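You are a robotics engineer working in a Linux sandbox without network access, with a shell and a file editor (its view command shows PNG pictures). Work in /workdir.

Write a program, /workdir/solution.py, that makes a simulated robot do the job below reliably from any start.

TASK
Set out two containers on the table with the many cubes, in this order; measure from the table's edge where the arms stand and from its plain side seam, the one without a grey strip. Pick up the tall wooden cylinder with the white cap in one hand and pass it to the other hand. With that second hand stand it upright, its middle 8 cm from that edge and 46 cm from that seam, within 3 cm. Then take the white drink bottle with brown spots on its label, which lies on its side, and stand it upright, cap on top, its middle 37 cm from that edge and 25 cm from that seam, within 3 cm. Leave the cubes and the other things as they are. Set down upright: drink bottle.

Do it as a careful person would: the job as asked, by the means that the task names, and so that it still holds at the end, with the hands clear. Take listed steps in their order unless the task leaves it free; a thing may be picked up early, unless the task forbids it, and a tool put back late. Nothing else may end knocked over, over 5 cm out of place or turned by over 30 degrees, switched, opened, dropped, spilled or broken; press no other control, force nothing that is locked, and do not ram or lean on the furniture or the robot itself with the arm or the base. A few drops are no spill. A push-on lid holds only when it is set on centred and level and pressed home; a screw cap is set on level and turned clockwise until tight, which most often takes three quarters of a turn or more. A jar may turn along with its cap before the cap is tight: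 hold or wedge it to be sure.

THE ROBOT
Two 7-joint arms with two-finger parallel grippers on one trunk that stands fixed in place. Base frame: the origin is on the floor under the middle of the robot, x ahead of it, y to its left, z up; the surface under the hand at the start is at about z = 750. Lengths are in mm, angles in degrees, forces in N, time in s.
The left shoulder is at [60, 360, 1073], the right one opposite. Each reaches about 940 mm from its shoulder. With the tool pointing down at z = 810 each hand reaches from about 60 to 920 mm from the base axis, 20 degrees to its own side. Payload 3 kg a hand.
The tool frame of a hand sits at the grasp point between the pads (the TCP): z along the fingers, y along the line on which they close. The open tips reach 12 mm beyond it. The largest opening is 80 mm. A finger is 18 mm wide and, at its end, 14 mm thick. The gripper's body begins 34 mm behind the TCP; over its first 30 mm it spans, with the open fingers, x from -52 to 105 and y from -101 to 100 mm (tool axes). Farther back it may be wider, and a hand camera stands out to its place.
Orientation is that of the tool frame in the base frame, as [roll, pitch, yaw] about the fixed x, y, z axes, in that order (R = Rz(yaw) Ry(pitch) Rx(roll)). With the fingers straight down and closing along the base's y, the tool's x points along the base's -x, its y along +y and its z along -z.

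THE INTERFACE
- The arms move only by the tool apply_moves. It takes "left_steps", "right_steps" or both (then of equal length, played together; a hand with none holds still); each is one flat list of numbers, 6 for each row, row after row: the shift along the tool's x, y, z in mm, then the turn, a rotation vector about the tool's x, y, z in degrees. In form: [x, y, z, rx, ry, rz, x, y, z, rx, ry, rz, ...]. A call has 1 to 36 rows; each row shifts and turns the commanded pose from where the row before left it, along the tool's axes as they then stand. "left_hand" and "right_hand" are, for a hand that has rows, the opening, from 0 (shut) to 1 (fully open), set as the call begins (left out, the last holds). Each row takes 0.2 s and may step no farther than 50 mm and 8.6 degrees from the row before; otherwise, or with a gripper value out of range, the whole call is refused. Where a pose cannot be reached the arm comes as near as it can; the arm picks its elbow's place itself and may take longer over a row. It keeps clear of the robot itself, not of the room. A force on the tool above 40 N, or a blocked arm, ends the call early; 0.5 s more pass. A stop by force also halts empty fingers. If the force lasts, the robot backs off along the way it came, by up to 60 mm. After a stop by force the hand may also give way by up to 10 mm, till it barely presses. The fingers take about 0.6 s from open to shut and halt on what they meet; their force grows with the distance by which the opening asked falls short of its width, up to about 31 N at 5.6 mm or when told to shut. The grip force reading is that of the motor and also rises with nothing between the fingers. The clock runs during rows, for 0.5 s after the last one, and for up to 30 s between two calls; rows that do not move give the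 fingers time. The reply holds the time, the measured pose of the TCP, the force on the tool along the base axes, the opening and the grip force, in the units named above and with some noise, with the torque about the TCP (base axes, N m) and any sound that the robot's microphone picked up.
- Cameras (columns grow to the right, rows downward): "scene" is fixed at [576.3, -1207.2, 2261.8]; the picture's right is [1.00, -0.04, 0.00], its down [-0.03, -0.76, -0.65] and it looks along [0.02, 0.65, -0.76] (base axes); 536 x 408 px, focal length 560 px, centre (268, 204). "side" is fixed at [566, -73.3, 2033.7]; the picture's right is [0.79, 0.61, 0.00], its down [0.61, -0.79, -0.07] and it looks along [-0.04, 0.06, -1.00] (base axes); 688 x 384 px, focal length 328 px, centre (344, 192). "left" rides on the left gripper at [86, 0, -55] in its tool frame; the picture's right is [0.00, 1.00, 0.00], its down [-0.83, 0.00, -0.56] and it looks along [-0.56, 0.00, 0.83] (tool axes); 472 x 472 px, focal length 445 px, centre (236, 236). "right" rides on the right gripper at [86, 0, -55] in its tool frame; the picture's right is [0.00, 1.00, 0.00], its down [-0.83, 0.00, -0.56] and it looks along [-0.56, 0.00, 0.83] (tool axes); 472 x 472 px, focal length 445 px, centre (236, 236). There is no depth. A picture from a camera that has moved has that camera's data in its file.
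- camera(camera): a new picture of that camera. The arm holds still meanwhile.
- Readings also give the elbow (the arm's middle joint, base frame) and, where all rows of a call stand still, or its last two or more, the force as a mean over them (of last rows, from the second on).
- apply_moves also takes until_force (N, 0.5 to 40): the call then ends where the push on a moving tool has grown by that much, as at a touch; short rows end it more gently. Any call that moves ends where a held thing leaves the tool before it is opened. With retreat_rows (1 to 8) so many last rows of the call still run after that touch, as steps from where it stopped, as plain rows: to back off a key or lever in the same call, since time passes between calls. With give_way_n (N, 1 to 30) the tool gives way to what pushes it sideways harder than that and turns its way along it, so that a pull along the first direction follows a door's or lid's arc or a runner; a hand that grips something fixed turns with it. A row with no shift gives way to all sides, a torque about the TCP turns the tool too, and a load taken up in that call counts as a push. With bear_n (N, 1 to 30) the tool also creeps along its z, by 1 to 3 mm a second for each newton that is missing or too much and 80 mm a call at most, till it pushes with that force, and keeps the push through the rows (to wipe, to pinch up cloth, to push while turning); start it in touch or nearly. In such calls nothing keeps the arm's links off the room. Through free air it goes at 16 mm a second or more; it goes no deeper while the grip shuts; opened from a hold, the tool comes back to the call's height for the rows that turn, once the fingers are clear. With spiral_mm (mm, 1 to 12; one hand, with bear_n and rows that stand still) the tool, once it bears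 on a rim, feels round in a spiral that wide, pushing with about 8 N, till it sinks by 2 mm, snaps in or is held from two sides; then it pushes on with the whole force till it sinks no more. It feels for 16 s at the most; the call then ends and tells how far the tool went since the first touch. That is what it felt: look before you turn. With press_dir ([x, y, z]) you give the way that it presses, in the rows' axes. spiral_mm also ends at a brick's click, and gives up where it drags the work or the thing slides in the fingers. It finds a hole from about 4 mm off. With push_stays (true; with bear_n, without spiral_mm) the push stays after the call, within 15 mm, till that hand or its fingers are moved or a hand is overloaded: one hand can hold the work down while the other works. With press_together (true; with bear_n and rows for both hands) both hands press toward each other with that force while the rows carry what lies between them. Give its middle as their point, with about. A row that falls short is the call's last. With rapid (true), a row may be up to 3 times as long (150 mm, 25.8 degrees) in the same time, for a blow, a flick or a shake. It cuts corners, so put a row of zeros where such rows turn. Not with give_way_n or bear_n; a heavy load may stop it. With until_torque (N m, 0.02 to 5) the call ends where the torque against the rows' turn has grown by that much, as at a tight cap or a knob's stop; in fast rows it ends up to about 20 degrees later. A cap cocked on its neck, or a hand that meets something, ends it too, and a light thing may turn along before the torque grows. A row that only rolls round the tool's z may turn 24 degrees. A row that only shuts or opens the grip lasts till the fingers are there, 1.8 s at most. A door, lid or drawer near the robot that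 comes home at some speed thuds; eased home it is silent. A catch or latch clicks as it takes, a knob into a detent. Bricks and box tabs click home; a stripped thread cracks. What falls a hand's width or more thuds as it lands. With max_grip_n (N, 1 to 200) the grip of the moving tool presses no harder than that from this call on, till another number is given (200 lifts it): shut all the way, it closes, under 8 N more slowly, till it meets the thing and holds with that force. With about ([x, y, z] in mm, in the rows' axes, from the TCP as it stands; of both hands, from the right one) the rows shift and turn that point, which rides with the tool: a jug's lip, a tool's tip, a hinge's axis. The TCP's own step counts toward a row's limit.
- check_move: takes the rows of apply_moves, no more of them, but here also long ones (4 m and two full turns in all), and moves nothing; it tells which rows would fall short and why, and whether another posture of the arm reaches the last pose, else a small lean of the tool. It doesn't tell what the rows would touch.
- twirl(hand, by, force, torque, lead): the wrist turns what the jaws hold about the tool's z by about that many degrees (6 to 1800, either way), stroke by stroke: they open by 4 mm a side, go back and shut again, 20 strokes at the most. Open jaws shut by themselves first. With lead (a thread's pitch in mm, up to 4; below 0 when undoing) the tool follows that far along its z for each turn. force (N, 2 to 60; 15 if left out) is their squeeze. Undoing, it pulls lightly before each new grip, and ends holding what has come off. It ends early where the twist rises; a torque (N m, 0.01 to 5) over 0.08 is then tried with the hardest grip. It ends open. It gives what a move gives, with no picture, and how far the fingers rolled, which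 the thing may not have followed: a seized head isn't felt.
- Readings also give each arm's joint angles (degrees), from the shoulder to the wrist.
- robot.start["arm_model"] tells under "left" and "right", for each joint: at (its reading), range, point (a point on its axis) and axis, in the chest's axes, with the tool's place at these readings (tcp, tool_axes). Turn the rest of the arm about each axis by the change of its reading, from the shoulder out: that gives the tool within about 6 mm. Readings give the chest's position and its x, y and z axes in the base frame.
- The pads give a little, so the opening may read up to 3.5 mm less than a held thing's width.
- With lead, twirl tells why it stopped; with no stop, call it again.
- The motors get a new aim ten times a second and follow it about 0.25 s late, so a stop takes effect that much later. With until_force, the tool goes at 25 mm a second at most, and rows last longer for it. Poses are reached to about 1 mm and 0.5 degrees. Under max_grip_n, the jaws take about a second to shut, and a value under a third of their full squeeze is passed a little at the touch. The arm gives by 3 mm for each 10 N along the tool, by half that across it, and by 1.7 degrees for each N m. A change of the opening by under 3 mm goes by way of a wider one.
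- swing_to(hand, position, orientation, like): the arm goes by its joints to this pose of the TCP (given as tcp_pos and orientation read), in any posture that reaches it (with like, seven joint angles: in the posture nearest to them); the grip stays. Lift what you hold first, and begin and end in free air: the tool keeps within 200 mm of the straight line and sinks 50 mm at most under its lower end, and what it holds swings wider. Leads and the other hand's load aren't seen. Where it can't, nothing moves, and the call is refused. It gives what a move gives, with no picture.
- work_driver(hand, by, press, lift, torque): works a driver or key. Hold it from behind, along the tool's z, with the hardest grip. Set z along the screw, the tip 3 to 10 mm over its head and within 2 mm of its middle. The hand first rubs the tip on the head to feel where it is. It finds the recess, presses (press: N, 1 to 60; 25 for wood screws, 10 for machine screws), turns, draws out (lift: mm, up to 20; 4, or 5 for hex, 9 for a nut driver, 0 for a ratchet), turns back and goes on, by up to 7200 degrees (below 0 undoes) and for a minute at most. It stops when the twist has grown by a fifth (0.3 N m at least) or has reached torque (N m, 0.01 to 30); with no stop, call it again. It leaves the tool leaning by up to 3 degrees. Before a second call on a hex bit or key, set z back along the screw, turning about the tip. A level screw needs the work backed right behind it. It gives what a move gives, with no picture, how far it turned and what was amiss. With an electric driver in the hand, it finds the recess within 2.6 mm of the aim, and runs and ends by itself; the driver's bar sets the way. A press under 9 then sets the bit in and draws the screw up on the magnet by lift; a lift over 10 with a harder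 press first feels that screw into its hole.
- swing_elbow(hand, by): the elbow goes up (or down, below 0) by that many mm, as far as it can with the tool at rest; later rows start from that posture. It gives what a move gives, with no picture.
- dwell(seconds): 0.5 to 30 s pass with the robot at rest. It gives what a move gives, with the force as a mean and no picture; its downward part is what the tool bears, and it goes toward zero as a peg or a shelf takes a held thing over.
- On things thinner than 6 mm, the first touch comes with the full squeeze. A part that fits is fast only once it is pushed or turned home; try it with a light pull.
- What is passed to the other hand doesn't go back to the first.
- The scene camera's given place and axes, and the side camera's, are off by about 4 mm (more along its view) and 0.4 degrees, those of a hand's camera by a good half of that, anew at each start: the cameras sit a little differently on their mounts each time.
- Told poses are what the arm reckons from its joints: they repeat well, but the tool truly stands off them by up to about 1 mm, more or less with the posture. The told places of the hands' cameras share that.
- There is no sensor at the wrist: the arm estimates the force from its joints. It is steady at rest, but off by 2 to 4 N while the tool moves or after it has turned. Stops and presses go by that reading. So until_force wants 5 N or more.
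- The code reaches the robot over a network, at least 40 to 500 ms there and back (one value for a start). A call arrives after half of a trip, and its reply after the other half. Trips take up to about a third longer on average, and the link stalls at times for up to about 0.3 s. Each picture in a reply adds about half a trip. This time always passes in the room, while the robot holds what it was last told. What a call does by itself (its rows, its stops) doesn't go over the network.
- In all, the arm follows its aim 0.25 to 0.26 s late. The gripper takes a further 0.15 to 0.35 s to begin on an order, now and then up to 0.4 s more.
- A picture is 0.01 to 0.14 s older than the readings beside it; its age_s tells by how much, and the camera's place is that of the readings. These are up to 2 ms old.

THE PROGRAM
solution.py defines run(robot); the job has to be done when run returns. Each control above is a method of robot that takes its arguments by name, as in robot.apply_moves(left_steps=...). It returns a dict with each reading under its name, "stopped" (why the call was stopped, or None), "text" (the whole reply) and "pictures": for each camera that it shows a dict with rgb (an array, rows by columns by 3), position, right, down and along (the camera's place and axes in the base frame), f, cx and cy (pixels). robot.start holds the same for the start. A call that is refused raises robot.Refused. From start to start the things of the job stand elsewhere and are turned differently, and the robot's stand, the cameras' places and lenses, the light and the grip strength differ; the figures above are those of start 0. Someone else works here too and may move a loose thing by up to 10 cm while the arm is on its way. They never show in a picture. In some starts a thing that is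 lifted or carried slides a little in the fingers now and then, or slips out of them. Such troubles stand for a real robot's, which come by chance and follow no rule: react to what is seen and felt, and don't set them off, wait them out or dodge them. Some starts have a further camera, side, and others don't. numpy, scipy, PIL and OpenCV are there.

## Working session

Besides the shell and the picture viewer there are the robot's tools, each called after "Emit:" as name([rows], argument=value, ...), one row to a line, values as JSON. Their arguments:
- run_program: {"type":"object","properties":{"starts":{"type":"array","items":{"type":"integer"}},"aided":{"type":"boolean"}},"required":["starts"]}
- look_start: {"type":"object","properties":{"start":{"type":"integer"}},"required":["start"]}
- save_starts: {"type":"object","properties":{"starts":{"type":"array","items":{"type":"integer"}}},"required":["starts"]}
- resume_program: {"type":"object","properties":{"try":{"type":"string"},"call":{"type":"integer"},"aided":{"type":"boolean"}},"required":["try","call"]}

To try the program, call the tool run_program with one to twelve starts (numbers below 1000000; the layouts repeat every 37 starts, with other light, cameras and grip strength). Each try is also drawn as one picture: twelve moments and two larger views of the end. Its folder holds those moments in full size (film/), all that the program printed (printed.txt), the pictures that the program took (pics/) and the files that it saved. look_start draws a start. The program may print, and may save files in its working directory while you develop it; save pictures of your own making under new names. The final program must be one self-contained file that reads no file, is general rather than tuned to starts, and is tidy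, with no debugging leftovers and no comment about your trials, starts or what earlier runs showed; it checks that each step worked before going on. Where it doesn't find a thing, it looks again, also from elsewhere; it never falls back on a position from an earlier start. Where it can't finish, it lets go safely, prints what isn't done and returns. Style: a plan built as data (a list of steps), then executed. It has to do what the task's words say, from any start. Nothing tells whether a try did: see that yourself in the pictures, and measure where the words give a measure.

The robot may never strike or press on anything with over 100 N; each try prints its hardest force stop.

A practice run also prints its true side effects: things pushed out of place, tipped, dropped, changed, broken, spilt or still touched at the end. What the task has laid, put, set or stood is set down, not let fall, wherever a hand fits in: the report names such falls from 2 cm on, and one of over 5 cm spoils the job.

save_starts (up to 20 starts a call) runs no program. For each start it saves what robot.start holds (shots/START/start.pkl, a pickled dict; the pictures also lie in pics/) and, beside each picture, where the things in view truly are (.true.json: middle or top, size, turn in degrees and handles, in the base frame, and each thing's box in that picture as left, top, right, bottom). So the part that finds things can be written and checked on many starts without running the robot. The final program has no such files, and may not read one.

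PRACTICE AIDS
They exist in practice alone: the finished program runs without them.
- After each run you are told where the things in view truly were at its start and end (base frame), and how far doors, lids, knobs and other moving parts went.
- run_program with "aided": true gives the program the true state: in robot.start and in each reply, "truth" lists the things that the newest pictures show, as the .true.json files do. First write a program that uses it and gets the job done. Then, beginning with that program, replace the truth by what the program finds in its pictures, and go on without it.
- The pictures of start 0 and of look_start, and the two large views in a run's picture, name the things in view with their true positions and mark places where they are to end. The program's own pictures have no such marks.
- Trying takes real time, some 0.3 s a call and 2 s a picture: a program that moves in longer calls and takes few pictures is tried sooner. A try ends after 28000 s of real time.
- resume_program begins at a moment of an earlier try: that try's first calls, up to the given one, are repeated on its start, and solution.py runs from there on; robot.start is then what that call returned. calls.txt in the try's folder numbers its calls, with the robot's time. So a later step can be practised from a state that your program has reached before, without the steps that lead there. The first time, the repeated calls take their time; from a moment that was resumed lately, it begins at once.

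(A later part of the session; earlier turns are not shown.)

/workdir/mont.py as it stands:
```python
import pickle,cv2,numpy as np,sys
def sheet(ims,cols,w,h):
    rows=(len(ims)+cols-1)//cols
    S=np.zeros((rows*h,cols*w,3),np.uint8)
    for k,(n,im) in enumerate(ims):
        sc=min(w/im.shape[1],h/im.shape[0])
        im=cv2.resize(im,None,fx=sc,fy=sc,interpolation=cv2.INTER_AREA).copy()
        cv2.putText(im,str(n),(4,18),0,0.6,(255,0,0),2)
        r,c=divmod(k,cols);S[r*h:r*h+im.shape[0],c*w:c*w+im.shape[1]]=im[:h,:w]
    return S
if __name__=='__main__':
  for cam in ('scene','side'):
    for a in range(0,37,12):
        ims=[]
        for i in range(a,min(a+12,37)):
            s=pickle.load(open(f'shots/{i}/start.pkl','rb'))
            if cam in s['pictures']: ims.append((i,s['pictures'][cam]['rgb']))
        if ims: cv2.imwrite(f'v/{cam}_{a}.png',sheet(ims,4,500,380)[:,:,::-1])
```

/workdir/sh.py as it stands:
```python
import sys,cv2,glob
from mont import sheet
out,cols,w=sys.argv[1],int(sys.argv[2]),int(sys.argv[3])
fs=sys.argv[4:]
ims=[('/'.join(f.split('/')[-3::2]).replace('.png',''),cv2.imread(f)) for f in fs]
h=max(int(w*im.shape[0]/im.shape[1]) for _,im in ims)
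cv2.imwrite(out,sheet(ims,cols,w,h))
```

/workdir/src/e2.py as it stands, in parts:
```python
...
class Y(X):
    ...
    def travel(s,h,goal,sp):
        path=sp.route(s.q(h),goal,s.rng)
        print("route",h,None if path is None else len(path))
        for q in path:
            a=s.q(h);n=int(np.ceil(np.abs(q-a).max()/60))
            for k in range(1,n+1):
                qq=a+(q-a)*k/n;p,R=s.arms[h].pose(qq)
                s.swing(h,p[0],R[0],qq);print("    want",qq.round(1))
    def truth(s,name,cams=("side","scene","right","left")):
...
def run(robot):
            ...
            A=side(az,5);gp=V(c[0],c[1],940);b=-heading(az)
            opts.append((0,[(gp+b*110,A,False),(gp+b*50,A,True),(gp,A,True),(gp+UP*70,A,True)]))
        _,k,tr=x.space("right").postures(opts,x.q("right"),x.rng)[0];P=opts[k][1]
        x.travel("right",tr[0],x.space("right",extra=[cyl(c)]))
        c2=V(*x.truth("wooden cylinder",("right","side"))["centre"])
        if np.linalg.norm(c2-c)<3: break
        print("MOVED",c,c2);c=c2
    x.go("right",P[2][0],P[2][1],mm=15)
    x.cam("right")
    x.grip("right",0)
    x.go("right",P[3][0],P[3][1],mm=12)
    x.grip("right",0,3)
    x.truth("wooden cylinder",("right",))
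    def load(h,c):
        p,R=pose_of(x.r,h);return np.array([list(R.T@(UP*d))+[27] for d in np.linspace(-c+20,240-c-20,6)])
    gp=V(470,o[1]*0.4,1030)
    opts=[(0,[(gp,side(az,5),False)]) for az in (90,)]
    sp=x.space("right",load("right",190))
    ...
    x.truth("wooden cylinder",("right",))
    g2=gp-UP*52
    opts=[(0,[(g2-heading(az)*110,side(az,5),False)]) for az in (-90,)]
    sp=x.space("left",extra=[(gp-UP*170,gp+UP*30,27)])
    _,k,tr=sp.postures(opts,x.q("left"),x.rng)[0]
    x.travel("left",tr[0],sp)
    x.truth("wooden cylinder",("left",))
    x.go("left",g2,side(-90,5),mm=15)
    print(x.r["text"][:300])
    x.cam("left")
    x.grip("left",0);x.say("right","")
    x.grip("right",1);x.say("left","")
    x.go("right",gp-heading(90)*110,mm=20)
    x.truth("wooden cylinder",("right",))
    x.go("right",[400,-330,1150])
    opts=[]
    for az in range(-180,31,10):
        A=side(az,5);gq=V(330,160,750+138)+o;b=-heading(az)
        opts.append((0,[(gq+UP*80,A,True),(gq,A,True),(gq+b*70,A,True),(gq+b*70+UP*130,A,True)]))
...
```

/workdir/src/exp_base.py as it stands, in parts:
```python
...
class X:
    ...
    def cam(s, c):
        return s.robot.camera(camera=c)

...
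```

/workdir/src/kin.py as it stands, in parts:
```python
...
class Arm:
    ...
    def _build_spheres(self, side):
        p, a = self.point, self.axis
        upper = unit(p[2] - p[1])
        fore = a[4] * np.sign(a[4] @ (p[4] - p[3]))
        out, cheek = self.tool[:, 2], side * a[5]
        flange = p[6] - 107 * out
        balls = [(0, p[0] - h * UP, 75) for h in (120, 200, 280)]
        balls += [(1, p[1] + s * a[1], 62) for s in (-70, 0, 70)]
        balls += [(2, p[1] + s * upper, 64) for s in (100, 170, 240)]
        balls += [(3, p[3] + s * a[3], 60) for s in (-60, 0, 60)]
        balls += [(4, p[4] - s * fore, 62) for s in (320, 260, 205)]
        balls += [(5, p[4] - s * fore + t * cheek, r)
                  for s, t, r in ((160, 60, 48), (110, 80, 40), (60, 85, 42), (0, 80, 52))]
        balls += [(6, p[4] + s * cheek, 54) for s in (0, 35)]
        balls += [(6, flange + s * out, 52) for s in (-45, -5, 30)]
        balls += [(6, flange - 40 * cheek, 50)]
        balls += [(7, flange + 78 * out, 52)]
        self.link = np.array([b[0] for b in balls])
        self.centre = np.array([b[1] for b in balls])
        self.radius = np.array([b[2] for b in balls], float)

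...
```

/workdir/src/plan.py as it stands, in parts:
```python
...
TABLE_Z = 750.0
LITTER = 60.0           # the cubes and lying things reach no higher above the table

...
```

```bash
cd /workdir; head -c 9000 runs/006_start0/printed.txt | cut -c1-230;  python3 sh.py v/o.png 4 400 $(ls runs/006_start0/pics/*.png | grep -v 000_)
```

```text
go left 1.2 [579.4, 245.6, 1200.0] [-180.0, 0.0, -179.9] q [5.1, -5.7, 6.9, 106.1, 0.6, 79.5, 12.0] F [0.5, 1.2, 0.9] [-0.07, 0.15, 0.06] w 80.0 0.1 None []
go right 2.7 [540.9, -181.8, 1200.6] [179.9, -0.1, -180.0] q [14.8, -9.0, 5.1, 109.7, 0.9, 79.3, 19.7] F [0.1, 0.2, 0.1] [-0.02, -0.06, 0.13] w 80.0 0.1 None []
go left 5.1 [400.5, 330.0, 1201.3] [179.9, -0.1, 180.0] q [3.1, -39.3, 1.4, 135.8, 0.8, 83.6, 4.2] F [0.4, -0.5, 0.1] [0.01, 0.25, -0.04] w 80.0 0.1 None []
route right 2
swing right 6.8 [655.2, -265.1, 1114.2] [162.4, -21.1, 147.1] q [-4.5, 11.8, 6.1, 98.1, 25.7, 78.5, 30.8] F [-0.3, 0.9, -0.6] [0.09, 0.17, 0.21] w 80.0 0.0 None []
    want [-5.  11.7  6.8 98.2 25.5 78.3 30.8]
swing right 8.6 [675.7, -161.9, 939.5] [-179.1, -85.2, 99.1] q [-19.2, 44.7, 22.9, 96.2, 66.9, 83.2, 44.1] F [2.5, -1.0, -2.0] [0.22, 0.39, 0.38] w 80.0 0.0 None []
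    want [-19.4  44.7  23.1  96.1  66.6  83.1  44.2]
   TRUTH wooden cylinder [657.0, -54.0, 868.0] -150.0 0
go right 11.1 [657.4, -54.7, 939.3] [-178.8, -84.6, 98.7] q [-12.2, 44.0, 27.1, 98.8, 72.5, 73.4, 43.4] F [2.3, -1.4, -1.1] [0.22, 0.37, 0.32] w 80.0 0.1 None []
grip right 13.1 [657.2, -54.5, 939.5] [-178.9, -84.6, 98.9] q [-12.2, 44.0, 27.1, 98.9, 72.6, 73.4, 43.3] F [2.6, -1.3, -0.7] [0.19, 0.37, 0.33] w 51.2 31.0 None []
go right 14.9 [656.9, -54.9, 1010.0] [-179.8, -85.0, 99.7] q [-13.9, 36.4, 28.8, 101.0, 74.1, 75.2, 48.2] F [0.9, -1.6, -3.1] [0.22, 0.37, 0.17] w 51.2 31.0 None []
grip right 16.2 [656.9, -54.9, 1010.1] [180.0, -85.1, 99.9] q [-13.9, 36.4, 28.8, 101.0, 74.1, 75.2, 48.2] F [0.7, -1.3, -2.6] [0.15, 0.34, 0.14] w 51.2 30.6 None []
   TRUTH wooden cylinder [657.0, -54.0, 938.0] -150.0 0
route right 1
swing right 18.6 [469.6, 0.4, 1029.8] [178.0, -85.1, 92.3] q [-14.6, 4.9, 39.0, 140.2, 105.3, 69.7, 33.5] F [2.2, -0.2, -2.1] [0.26, 0.26, 0.36] w 51.2 31.4 None []
    want [-16.7   4.8  41.1 140.3 105.6  69.4  33.6]
   TRUTH wooden cylinder [470.0, 2.0, 958.0] -159.0 0
route left 1
swing left 21.5 [417.4, 177.1, 1077.7] [-144.2, -39.5, -165.1] q [6.0, -16.2, 0.2, 140.6, 47.6, 82.5, 15.9] F [2.5, 1.0, 0.0] [-0.02, 0.3, -0.32] w 80.0 0.1 None []
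    want [  5.7 -16.    0.5 140.5  47.7  82.8  15.8]
swing left 23.5 [469.4, 110.2, 977.7] [-179.7, -85.0, -90.4] q [7.8, 7.3, -0.1, 145.1, 94.4, 82.1, 27.5] F [1.8, -0.2, 3.5] [0.43, 0.07, -0.43] w 80.0 0.1 None []
    want [  8.3   7.3  -0.5 145.2  94.6  82.   27.6]
   TRUTH wooden cylinder [470.0, 1.0, 958.0] -160.0 0
go left 25.9 [470.5, -0.2, 978.0] [-179.1, -85.0, -90.8] q [15.8, 11.2, 7.9, 139.4, 107.8, 72.9, 27.5] F [1.8, 1.1, 2.2] [0.33, 0.05, -0.5] w 80.0 0.1 None []
clock: 25.9
left_tcp_pos: [470.5, -0.2, 978.0]
left_orientation: [-179.1, -85.0, -90.8]
left_ft_force: [1.8, 1.1, 2.2]
left_wrist_torque: [0.33, 0.05, -0.5]
left_grip_width: 80.0
left_grip_force: 0.1
left_joint angles: [15.8, 11.2, 7.9, 139.4, 107.8, 72.9, 27.5]
left_elbow: [192.9, 311.0, 1367.0]
ri
grip left 27.9 [470.2, -0.1, 977.9] [-179.0, -85.0, -90.8] q [15.8, 11.2, 8.0, 139.4, 107.9, 72.8, 27.4] F [0.7, 1.7, 3.3] [0.38, 0.02, -0.41] w 51.2 31.3 None []
 right 27.9 [469.8, 0.4, 1029.7] [177.6, -85.1, 92.2] q [-14.6, 4.7, 39.0, 140.4, 105.9, 69.5, 33.3] F [3.4, -2.2, -2.3] [0.3, 0.3, 0.41] w 51.2 31.5 None []
grip right 29.4 [469.8, 0.4, 1029.7] [177.6, -85.1, 92.3] q [-14.6, 4.7, 39.0, 140.4, 105.9, 69.5, 33.3] F [2.2, -2.2, -1.5] [0.34, 0.32, 0.32] w 80.0 0.1 None []
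 left 29.4 [470.3, -0.2, 977.6] [-179.2, -85.0, -90.7] q [15.8, 11.2, 8.0, 139.4, 107.9, 72.8, 27.4] F [2.5, 1.2, 3.3] [0.42, 0.05, -0.5] w 51.2 31.3 None []
go right 31.3 [469.8, -110.2, 1031.1] [177.2, -85.1, 92.6] q [-22.3, -1.2, 30.1, 146.5, 94.2, 81.9, 34.4] F [2.3, 0.2, -0.6] [0.14, 0.31, 0.4] w 80.0 0.1 None []
   TRUTH wooden cylinder [470.0, 1.0, 958.0] -160.0 1
go right 33.5 [401.4, -329.7, 1149.9] [177.5, -84.9, 92.2] q [-40.8, -20.0, 8.4, 147.3, 66.7, 113.4, 45.1] F [2.2, -0.6, -0.2] [0.18, 0.25, 0.36] w 80.0 0.1 None []
route left 1
swing left 35.6 [330.4, 160.5, 967.8] [178.4, -85.0, -108.4] q [3.4, 0.1, -3.1, 157.0, 69.9, 92.9, 21.7] F [2.7, 1.1, 1.4] [0.17, 0.02, -0.52] w 51.2 30.6 None []
    want [ 2.900e+00 -1.000e-01 -2.600e+00  1.572e+02  6.990e+01  9.290e+01
  2.150e+01]
   TRUTH wooden cylinder [331.0, 162.0, 948.0] 180.0 0
go left 37.3 [329.4, 159.6, 912.9] [178.5, -85.0, -108.5] q [3.7, 11.2, -2.5, 154.3, 70.8, 90.2, 13.7] F [1.5, 1.4, 2.6] [0.36, -0.13, -0.37] w 51.2 30.7 None []
go left 40.1 [329.7, 160.0, 888.0] [-176.5, -84.9, -113.5] q [3.7, 16.2, -2.2, 152.6, 71.1, 89.1, 10.1] F [0.5, -0.9, 0.6] [-0.07, -0.04, -0.11] w 51.2 30.9 stopped in row 11 (left hand): the force on the tool changed by as much a
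grip left 41.4 [329.8, 160.1, 888.0] [-176.8, -84.9, -113.2] q [3.7, 16.2, -2.2, 152.6, 71.1, 89.1, 10.1] F [0.5, -0.4, 0.1] [-0.11, 0.0, -0.15] w 51.2 31.0 None []
grip left 42.6 [329.8, 160.0, 888.0] [-176.8, -84.9, -113.2] q [3.7, 16.2, -2.2, 152.6, 71.1, 89.1, 10.1] F [0.9, -0.4, -0.2] [-0.15, 0.0, -0.19] w 80.0 0.1 None []
go left 44.3 [354.0, 225.8, 888.4] [-176.9, -84.9, -113.1] q [-1.9, 18.8, -7.6, 147.6, 61.2, 93.7, 10.6] F [0.2, 0.7, 0.3] [-0.14, 0.19, -0.13] w 80.0 0.0 None []
   TRUTH wooden cylinder [331.0, 162.0, 868.0] 180.0 0
go left 46.4 [353.4, 226.1, 1018.1] [-178.1, -84.8, -111.9] q [-2.9, -5.0, -8.9, 152.7, 59.6, 101.1, 27.8] F [0.4, 1.2, 0.1] [-0.13, 0.18, -0.12] w 80.0 0.0 None []
route left 1
swing left 48.0 [354.6, 291.3, 1071.0] [-156.1, -40.3, -162.5] q [-2.0, -24.2, -5.1, 145.6, 29.0, 93.2, 12.8] F [-1.1, -0.2, -1.0] [-0.32, 0.08, 0.16] w 80.0 0.1 None []
    want [ -1.  -24.3  -6.  145.6  28.7  93.   13.3]
swing left 49.5 [380.0, 380.3, 1200.2] [-179.9, 0.0, -179.8] q [0.5, -43.5, -2.9, 138.5, -1.9, 84.9, -1.3] F [-1.6, -2.0, -1.7] [0.07, -0.04, 0.19] w 80.0 0.0 None []
    want [  0.9 -43.5  -3.1 138.6  -2.2  84.9  -1.2]
   TRUTH hazelnut drink bottle [414.0, -57.0, 779.0] -129.0 90
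route right 1
swing right 51.9 [407.1, -265.9, 1019.6] [132.1, -37.2, 173.1] q [-29.2, -11.7, 19.8, 145.2, 49.1, 88.8, -8.4] F [1.8, -1.2, -0.3] [0.08, 0.34, 0.26] w 80.0 0.0 None []
    want [-30.  -11.7  20.6 145.1  49.   89.   -8.3]
swing right 54.0 [419.0, -197.6, 938.9] [147.8, 3.4, -125.9] q [-16.1, -3.7, 29.9, 143.2, 31.2, 64.1, -61.5] F [0.5, -0.5, 1.2] [-0.07, -0.15, 0.02] w 80.0 0.0 None []
    want [-19.2  -3.8  32.9 143.1  31.3  64.4 -61.7]
swing right 56.1 [420.4, -61.7, 912.2] [179.9, 11.8, -39.0] q [-3.2, 3.9, 40.1, 140.9, 13.9, 40.0, -115.1] F [-0.1, -2.6, 0.8] [0.1, -0.47, -0.15] w 80.0 0.0 None []
    want [  -8.4    4.2   45.1  141.1   13.6   39.8 -115. ]
   TRUTH hazelnut drink bottle [414.0, -57.0, 779.0] -129.0 90
go right 58.7 [419.8, -61.9, 780.6] [-180.0, 12.2, -39.1] q [2.7, 26.8, 31.0, 140.1, -5.6, 20.7, -104.2] F [-1.1, -2.9, 2.3] [0.17, -0.52, -0.25] w 80.0 0.2 None []
grip right 60.7 [419.8, -61.9, 780.8] [-180.0, 12.1, -39.1] q [2.8, 26.8, 31.0, 140.1, -5.6, 20.7, -104.1] F [-0.2, -1.2, 2.1] [-0.02, -0.42, -0.19] w 56.4 31.4 None []
go right 63.6 [420.7, -62.8, 932.7] [-180.0, 12.2, -39.1] q [-9.2, 0.6, 45.8, 140.3, 16.7, 43.5, -116.8] F [0.2, -2.3, -0.3] [0.07, -0.34, -0.11] w 56.4 30.7 None []
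grip right 64.8 [420.7, -62.6, 932.5] [-179.9, 12.2, -39.1] q [-9.2, 0.6, 45.8, 140.3, 16.6, 43.5, -116.8] F [-0.1, -2.6, 0.3] [0.11, -0.4, -0.1] w 56.4 30.5 None []
   TRUTH hazelnut drink bottle [415.0, -58.0, 930.0] -129.0 90
Traceback (most recent call last):
  File "solution.py", line 376, in run
    _,k,tr=sp.postures(opts,x.q("right"),x.rng)[0];P=opts[k][1]
           ~~~~~~~~~~~~~~~~~~~~~~~~~~~~~~~~~~~~^^^
IndexError: list index out of range
```

View /workdir/v/o.png

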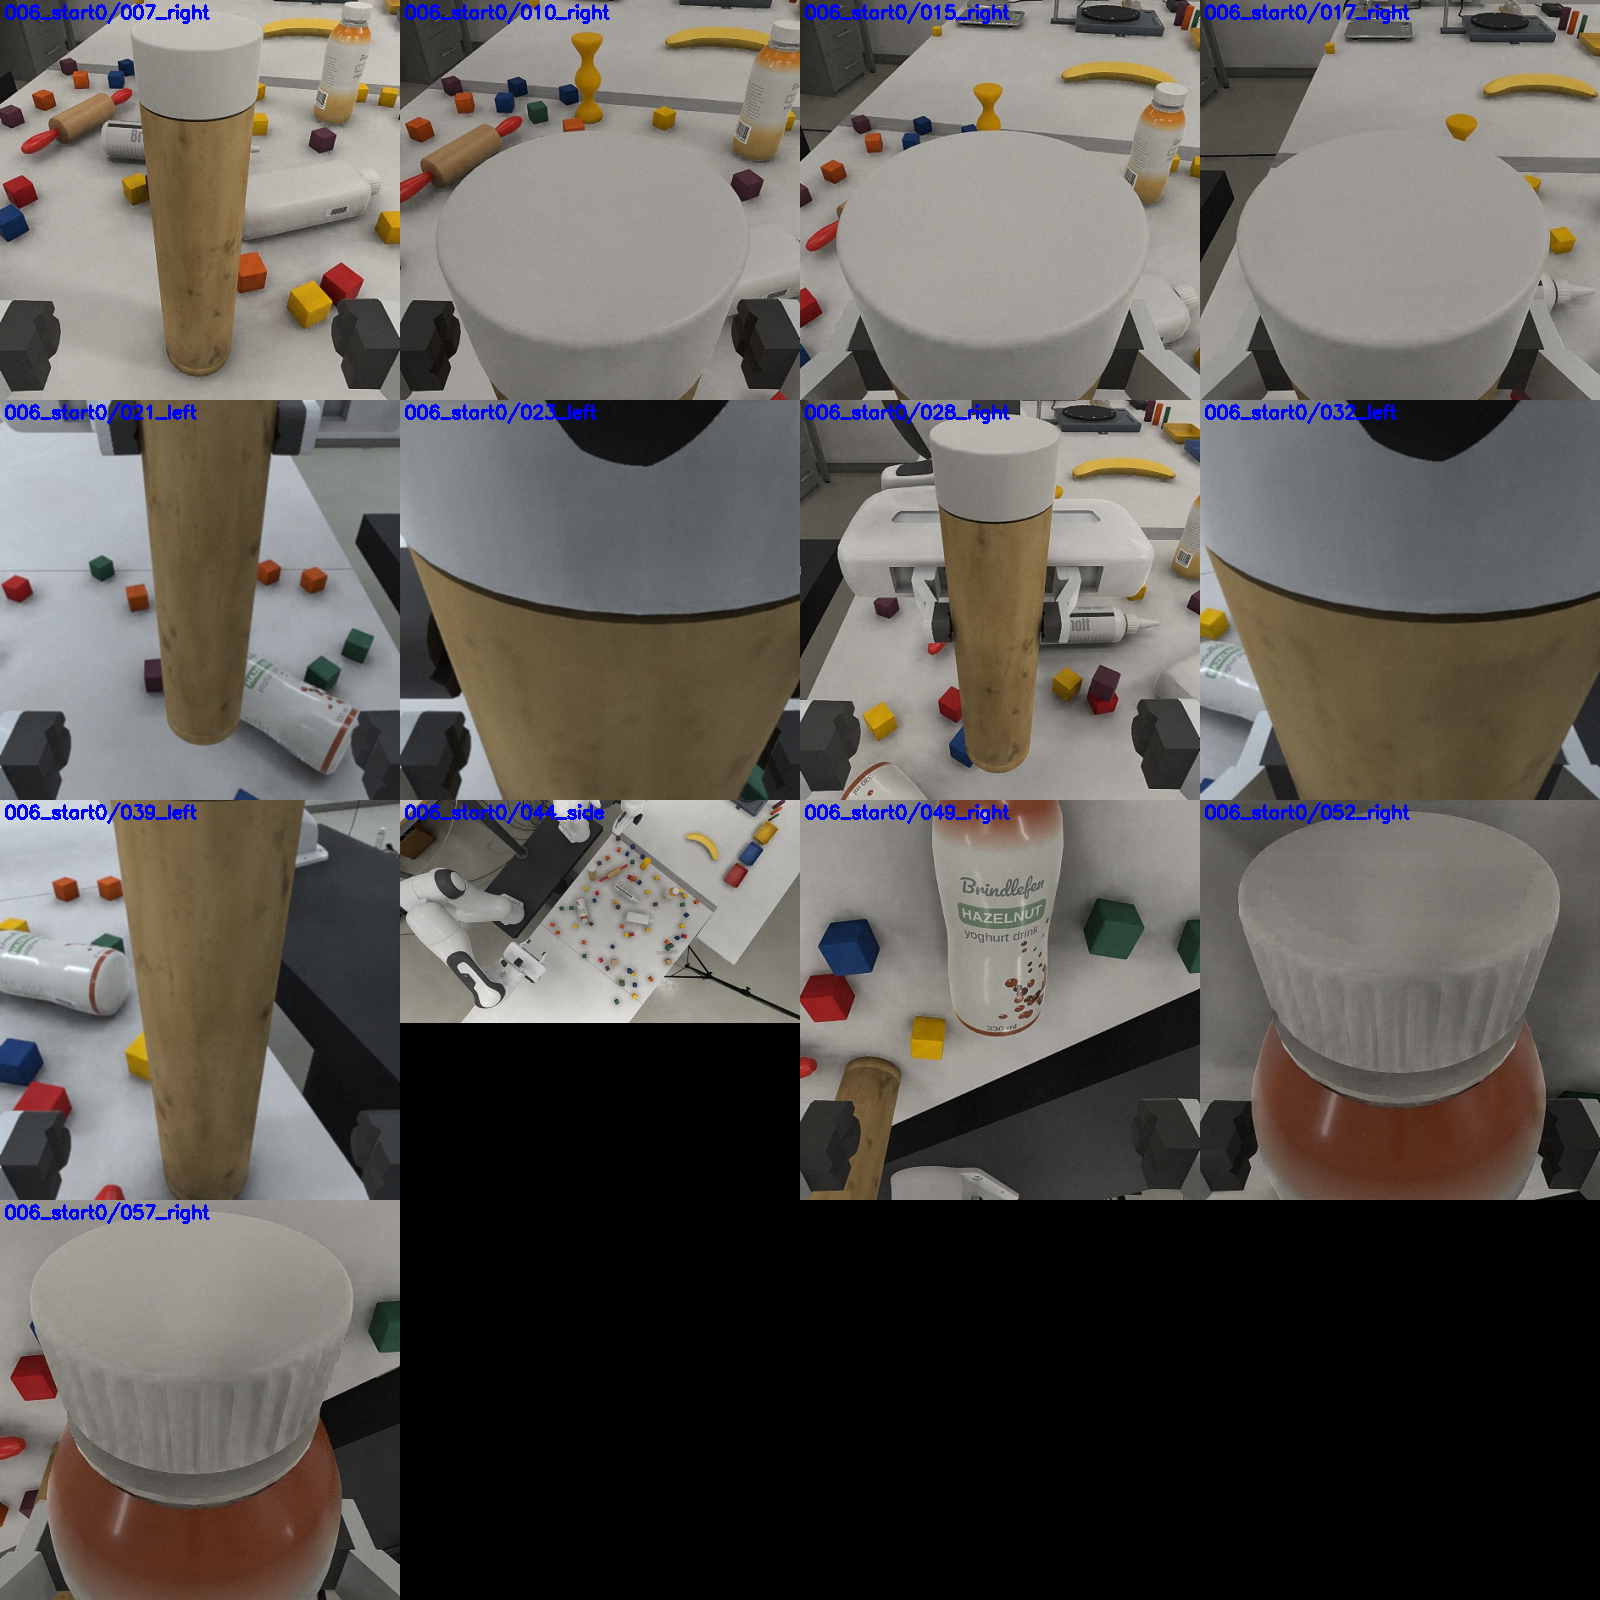

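```bash
cd /workdir; sed -i 's/^LITTER = 60.0 /LITTER = 50.0 /' src/plan.py; sed -i 's/flange + 78 \* out, 52/flange + 75 * out, 48/' src/kin.py
python3 - <<'E'
s=open('src/e2.py').read()
s=s.replace('''    x.cam("right")\n    x.grip''','''    x.grip''').replace('''    x.cam("left")\n    x.grip''','''    x.grip''').replace(';print("    want",qq.round(1))','')
s=s.replace('''    print(x.r["text"][:300])\n''','')
open('src/e2.py','w').write(s)
E
cat src/kin.py src/plan.py src/exp_base.py src/e2.py > solution.py
```

```text
(no output)
```

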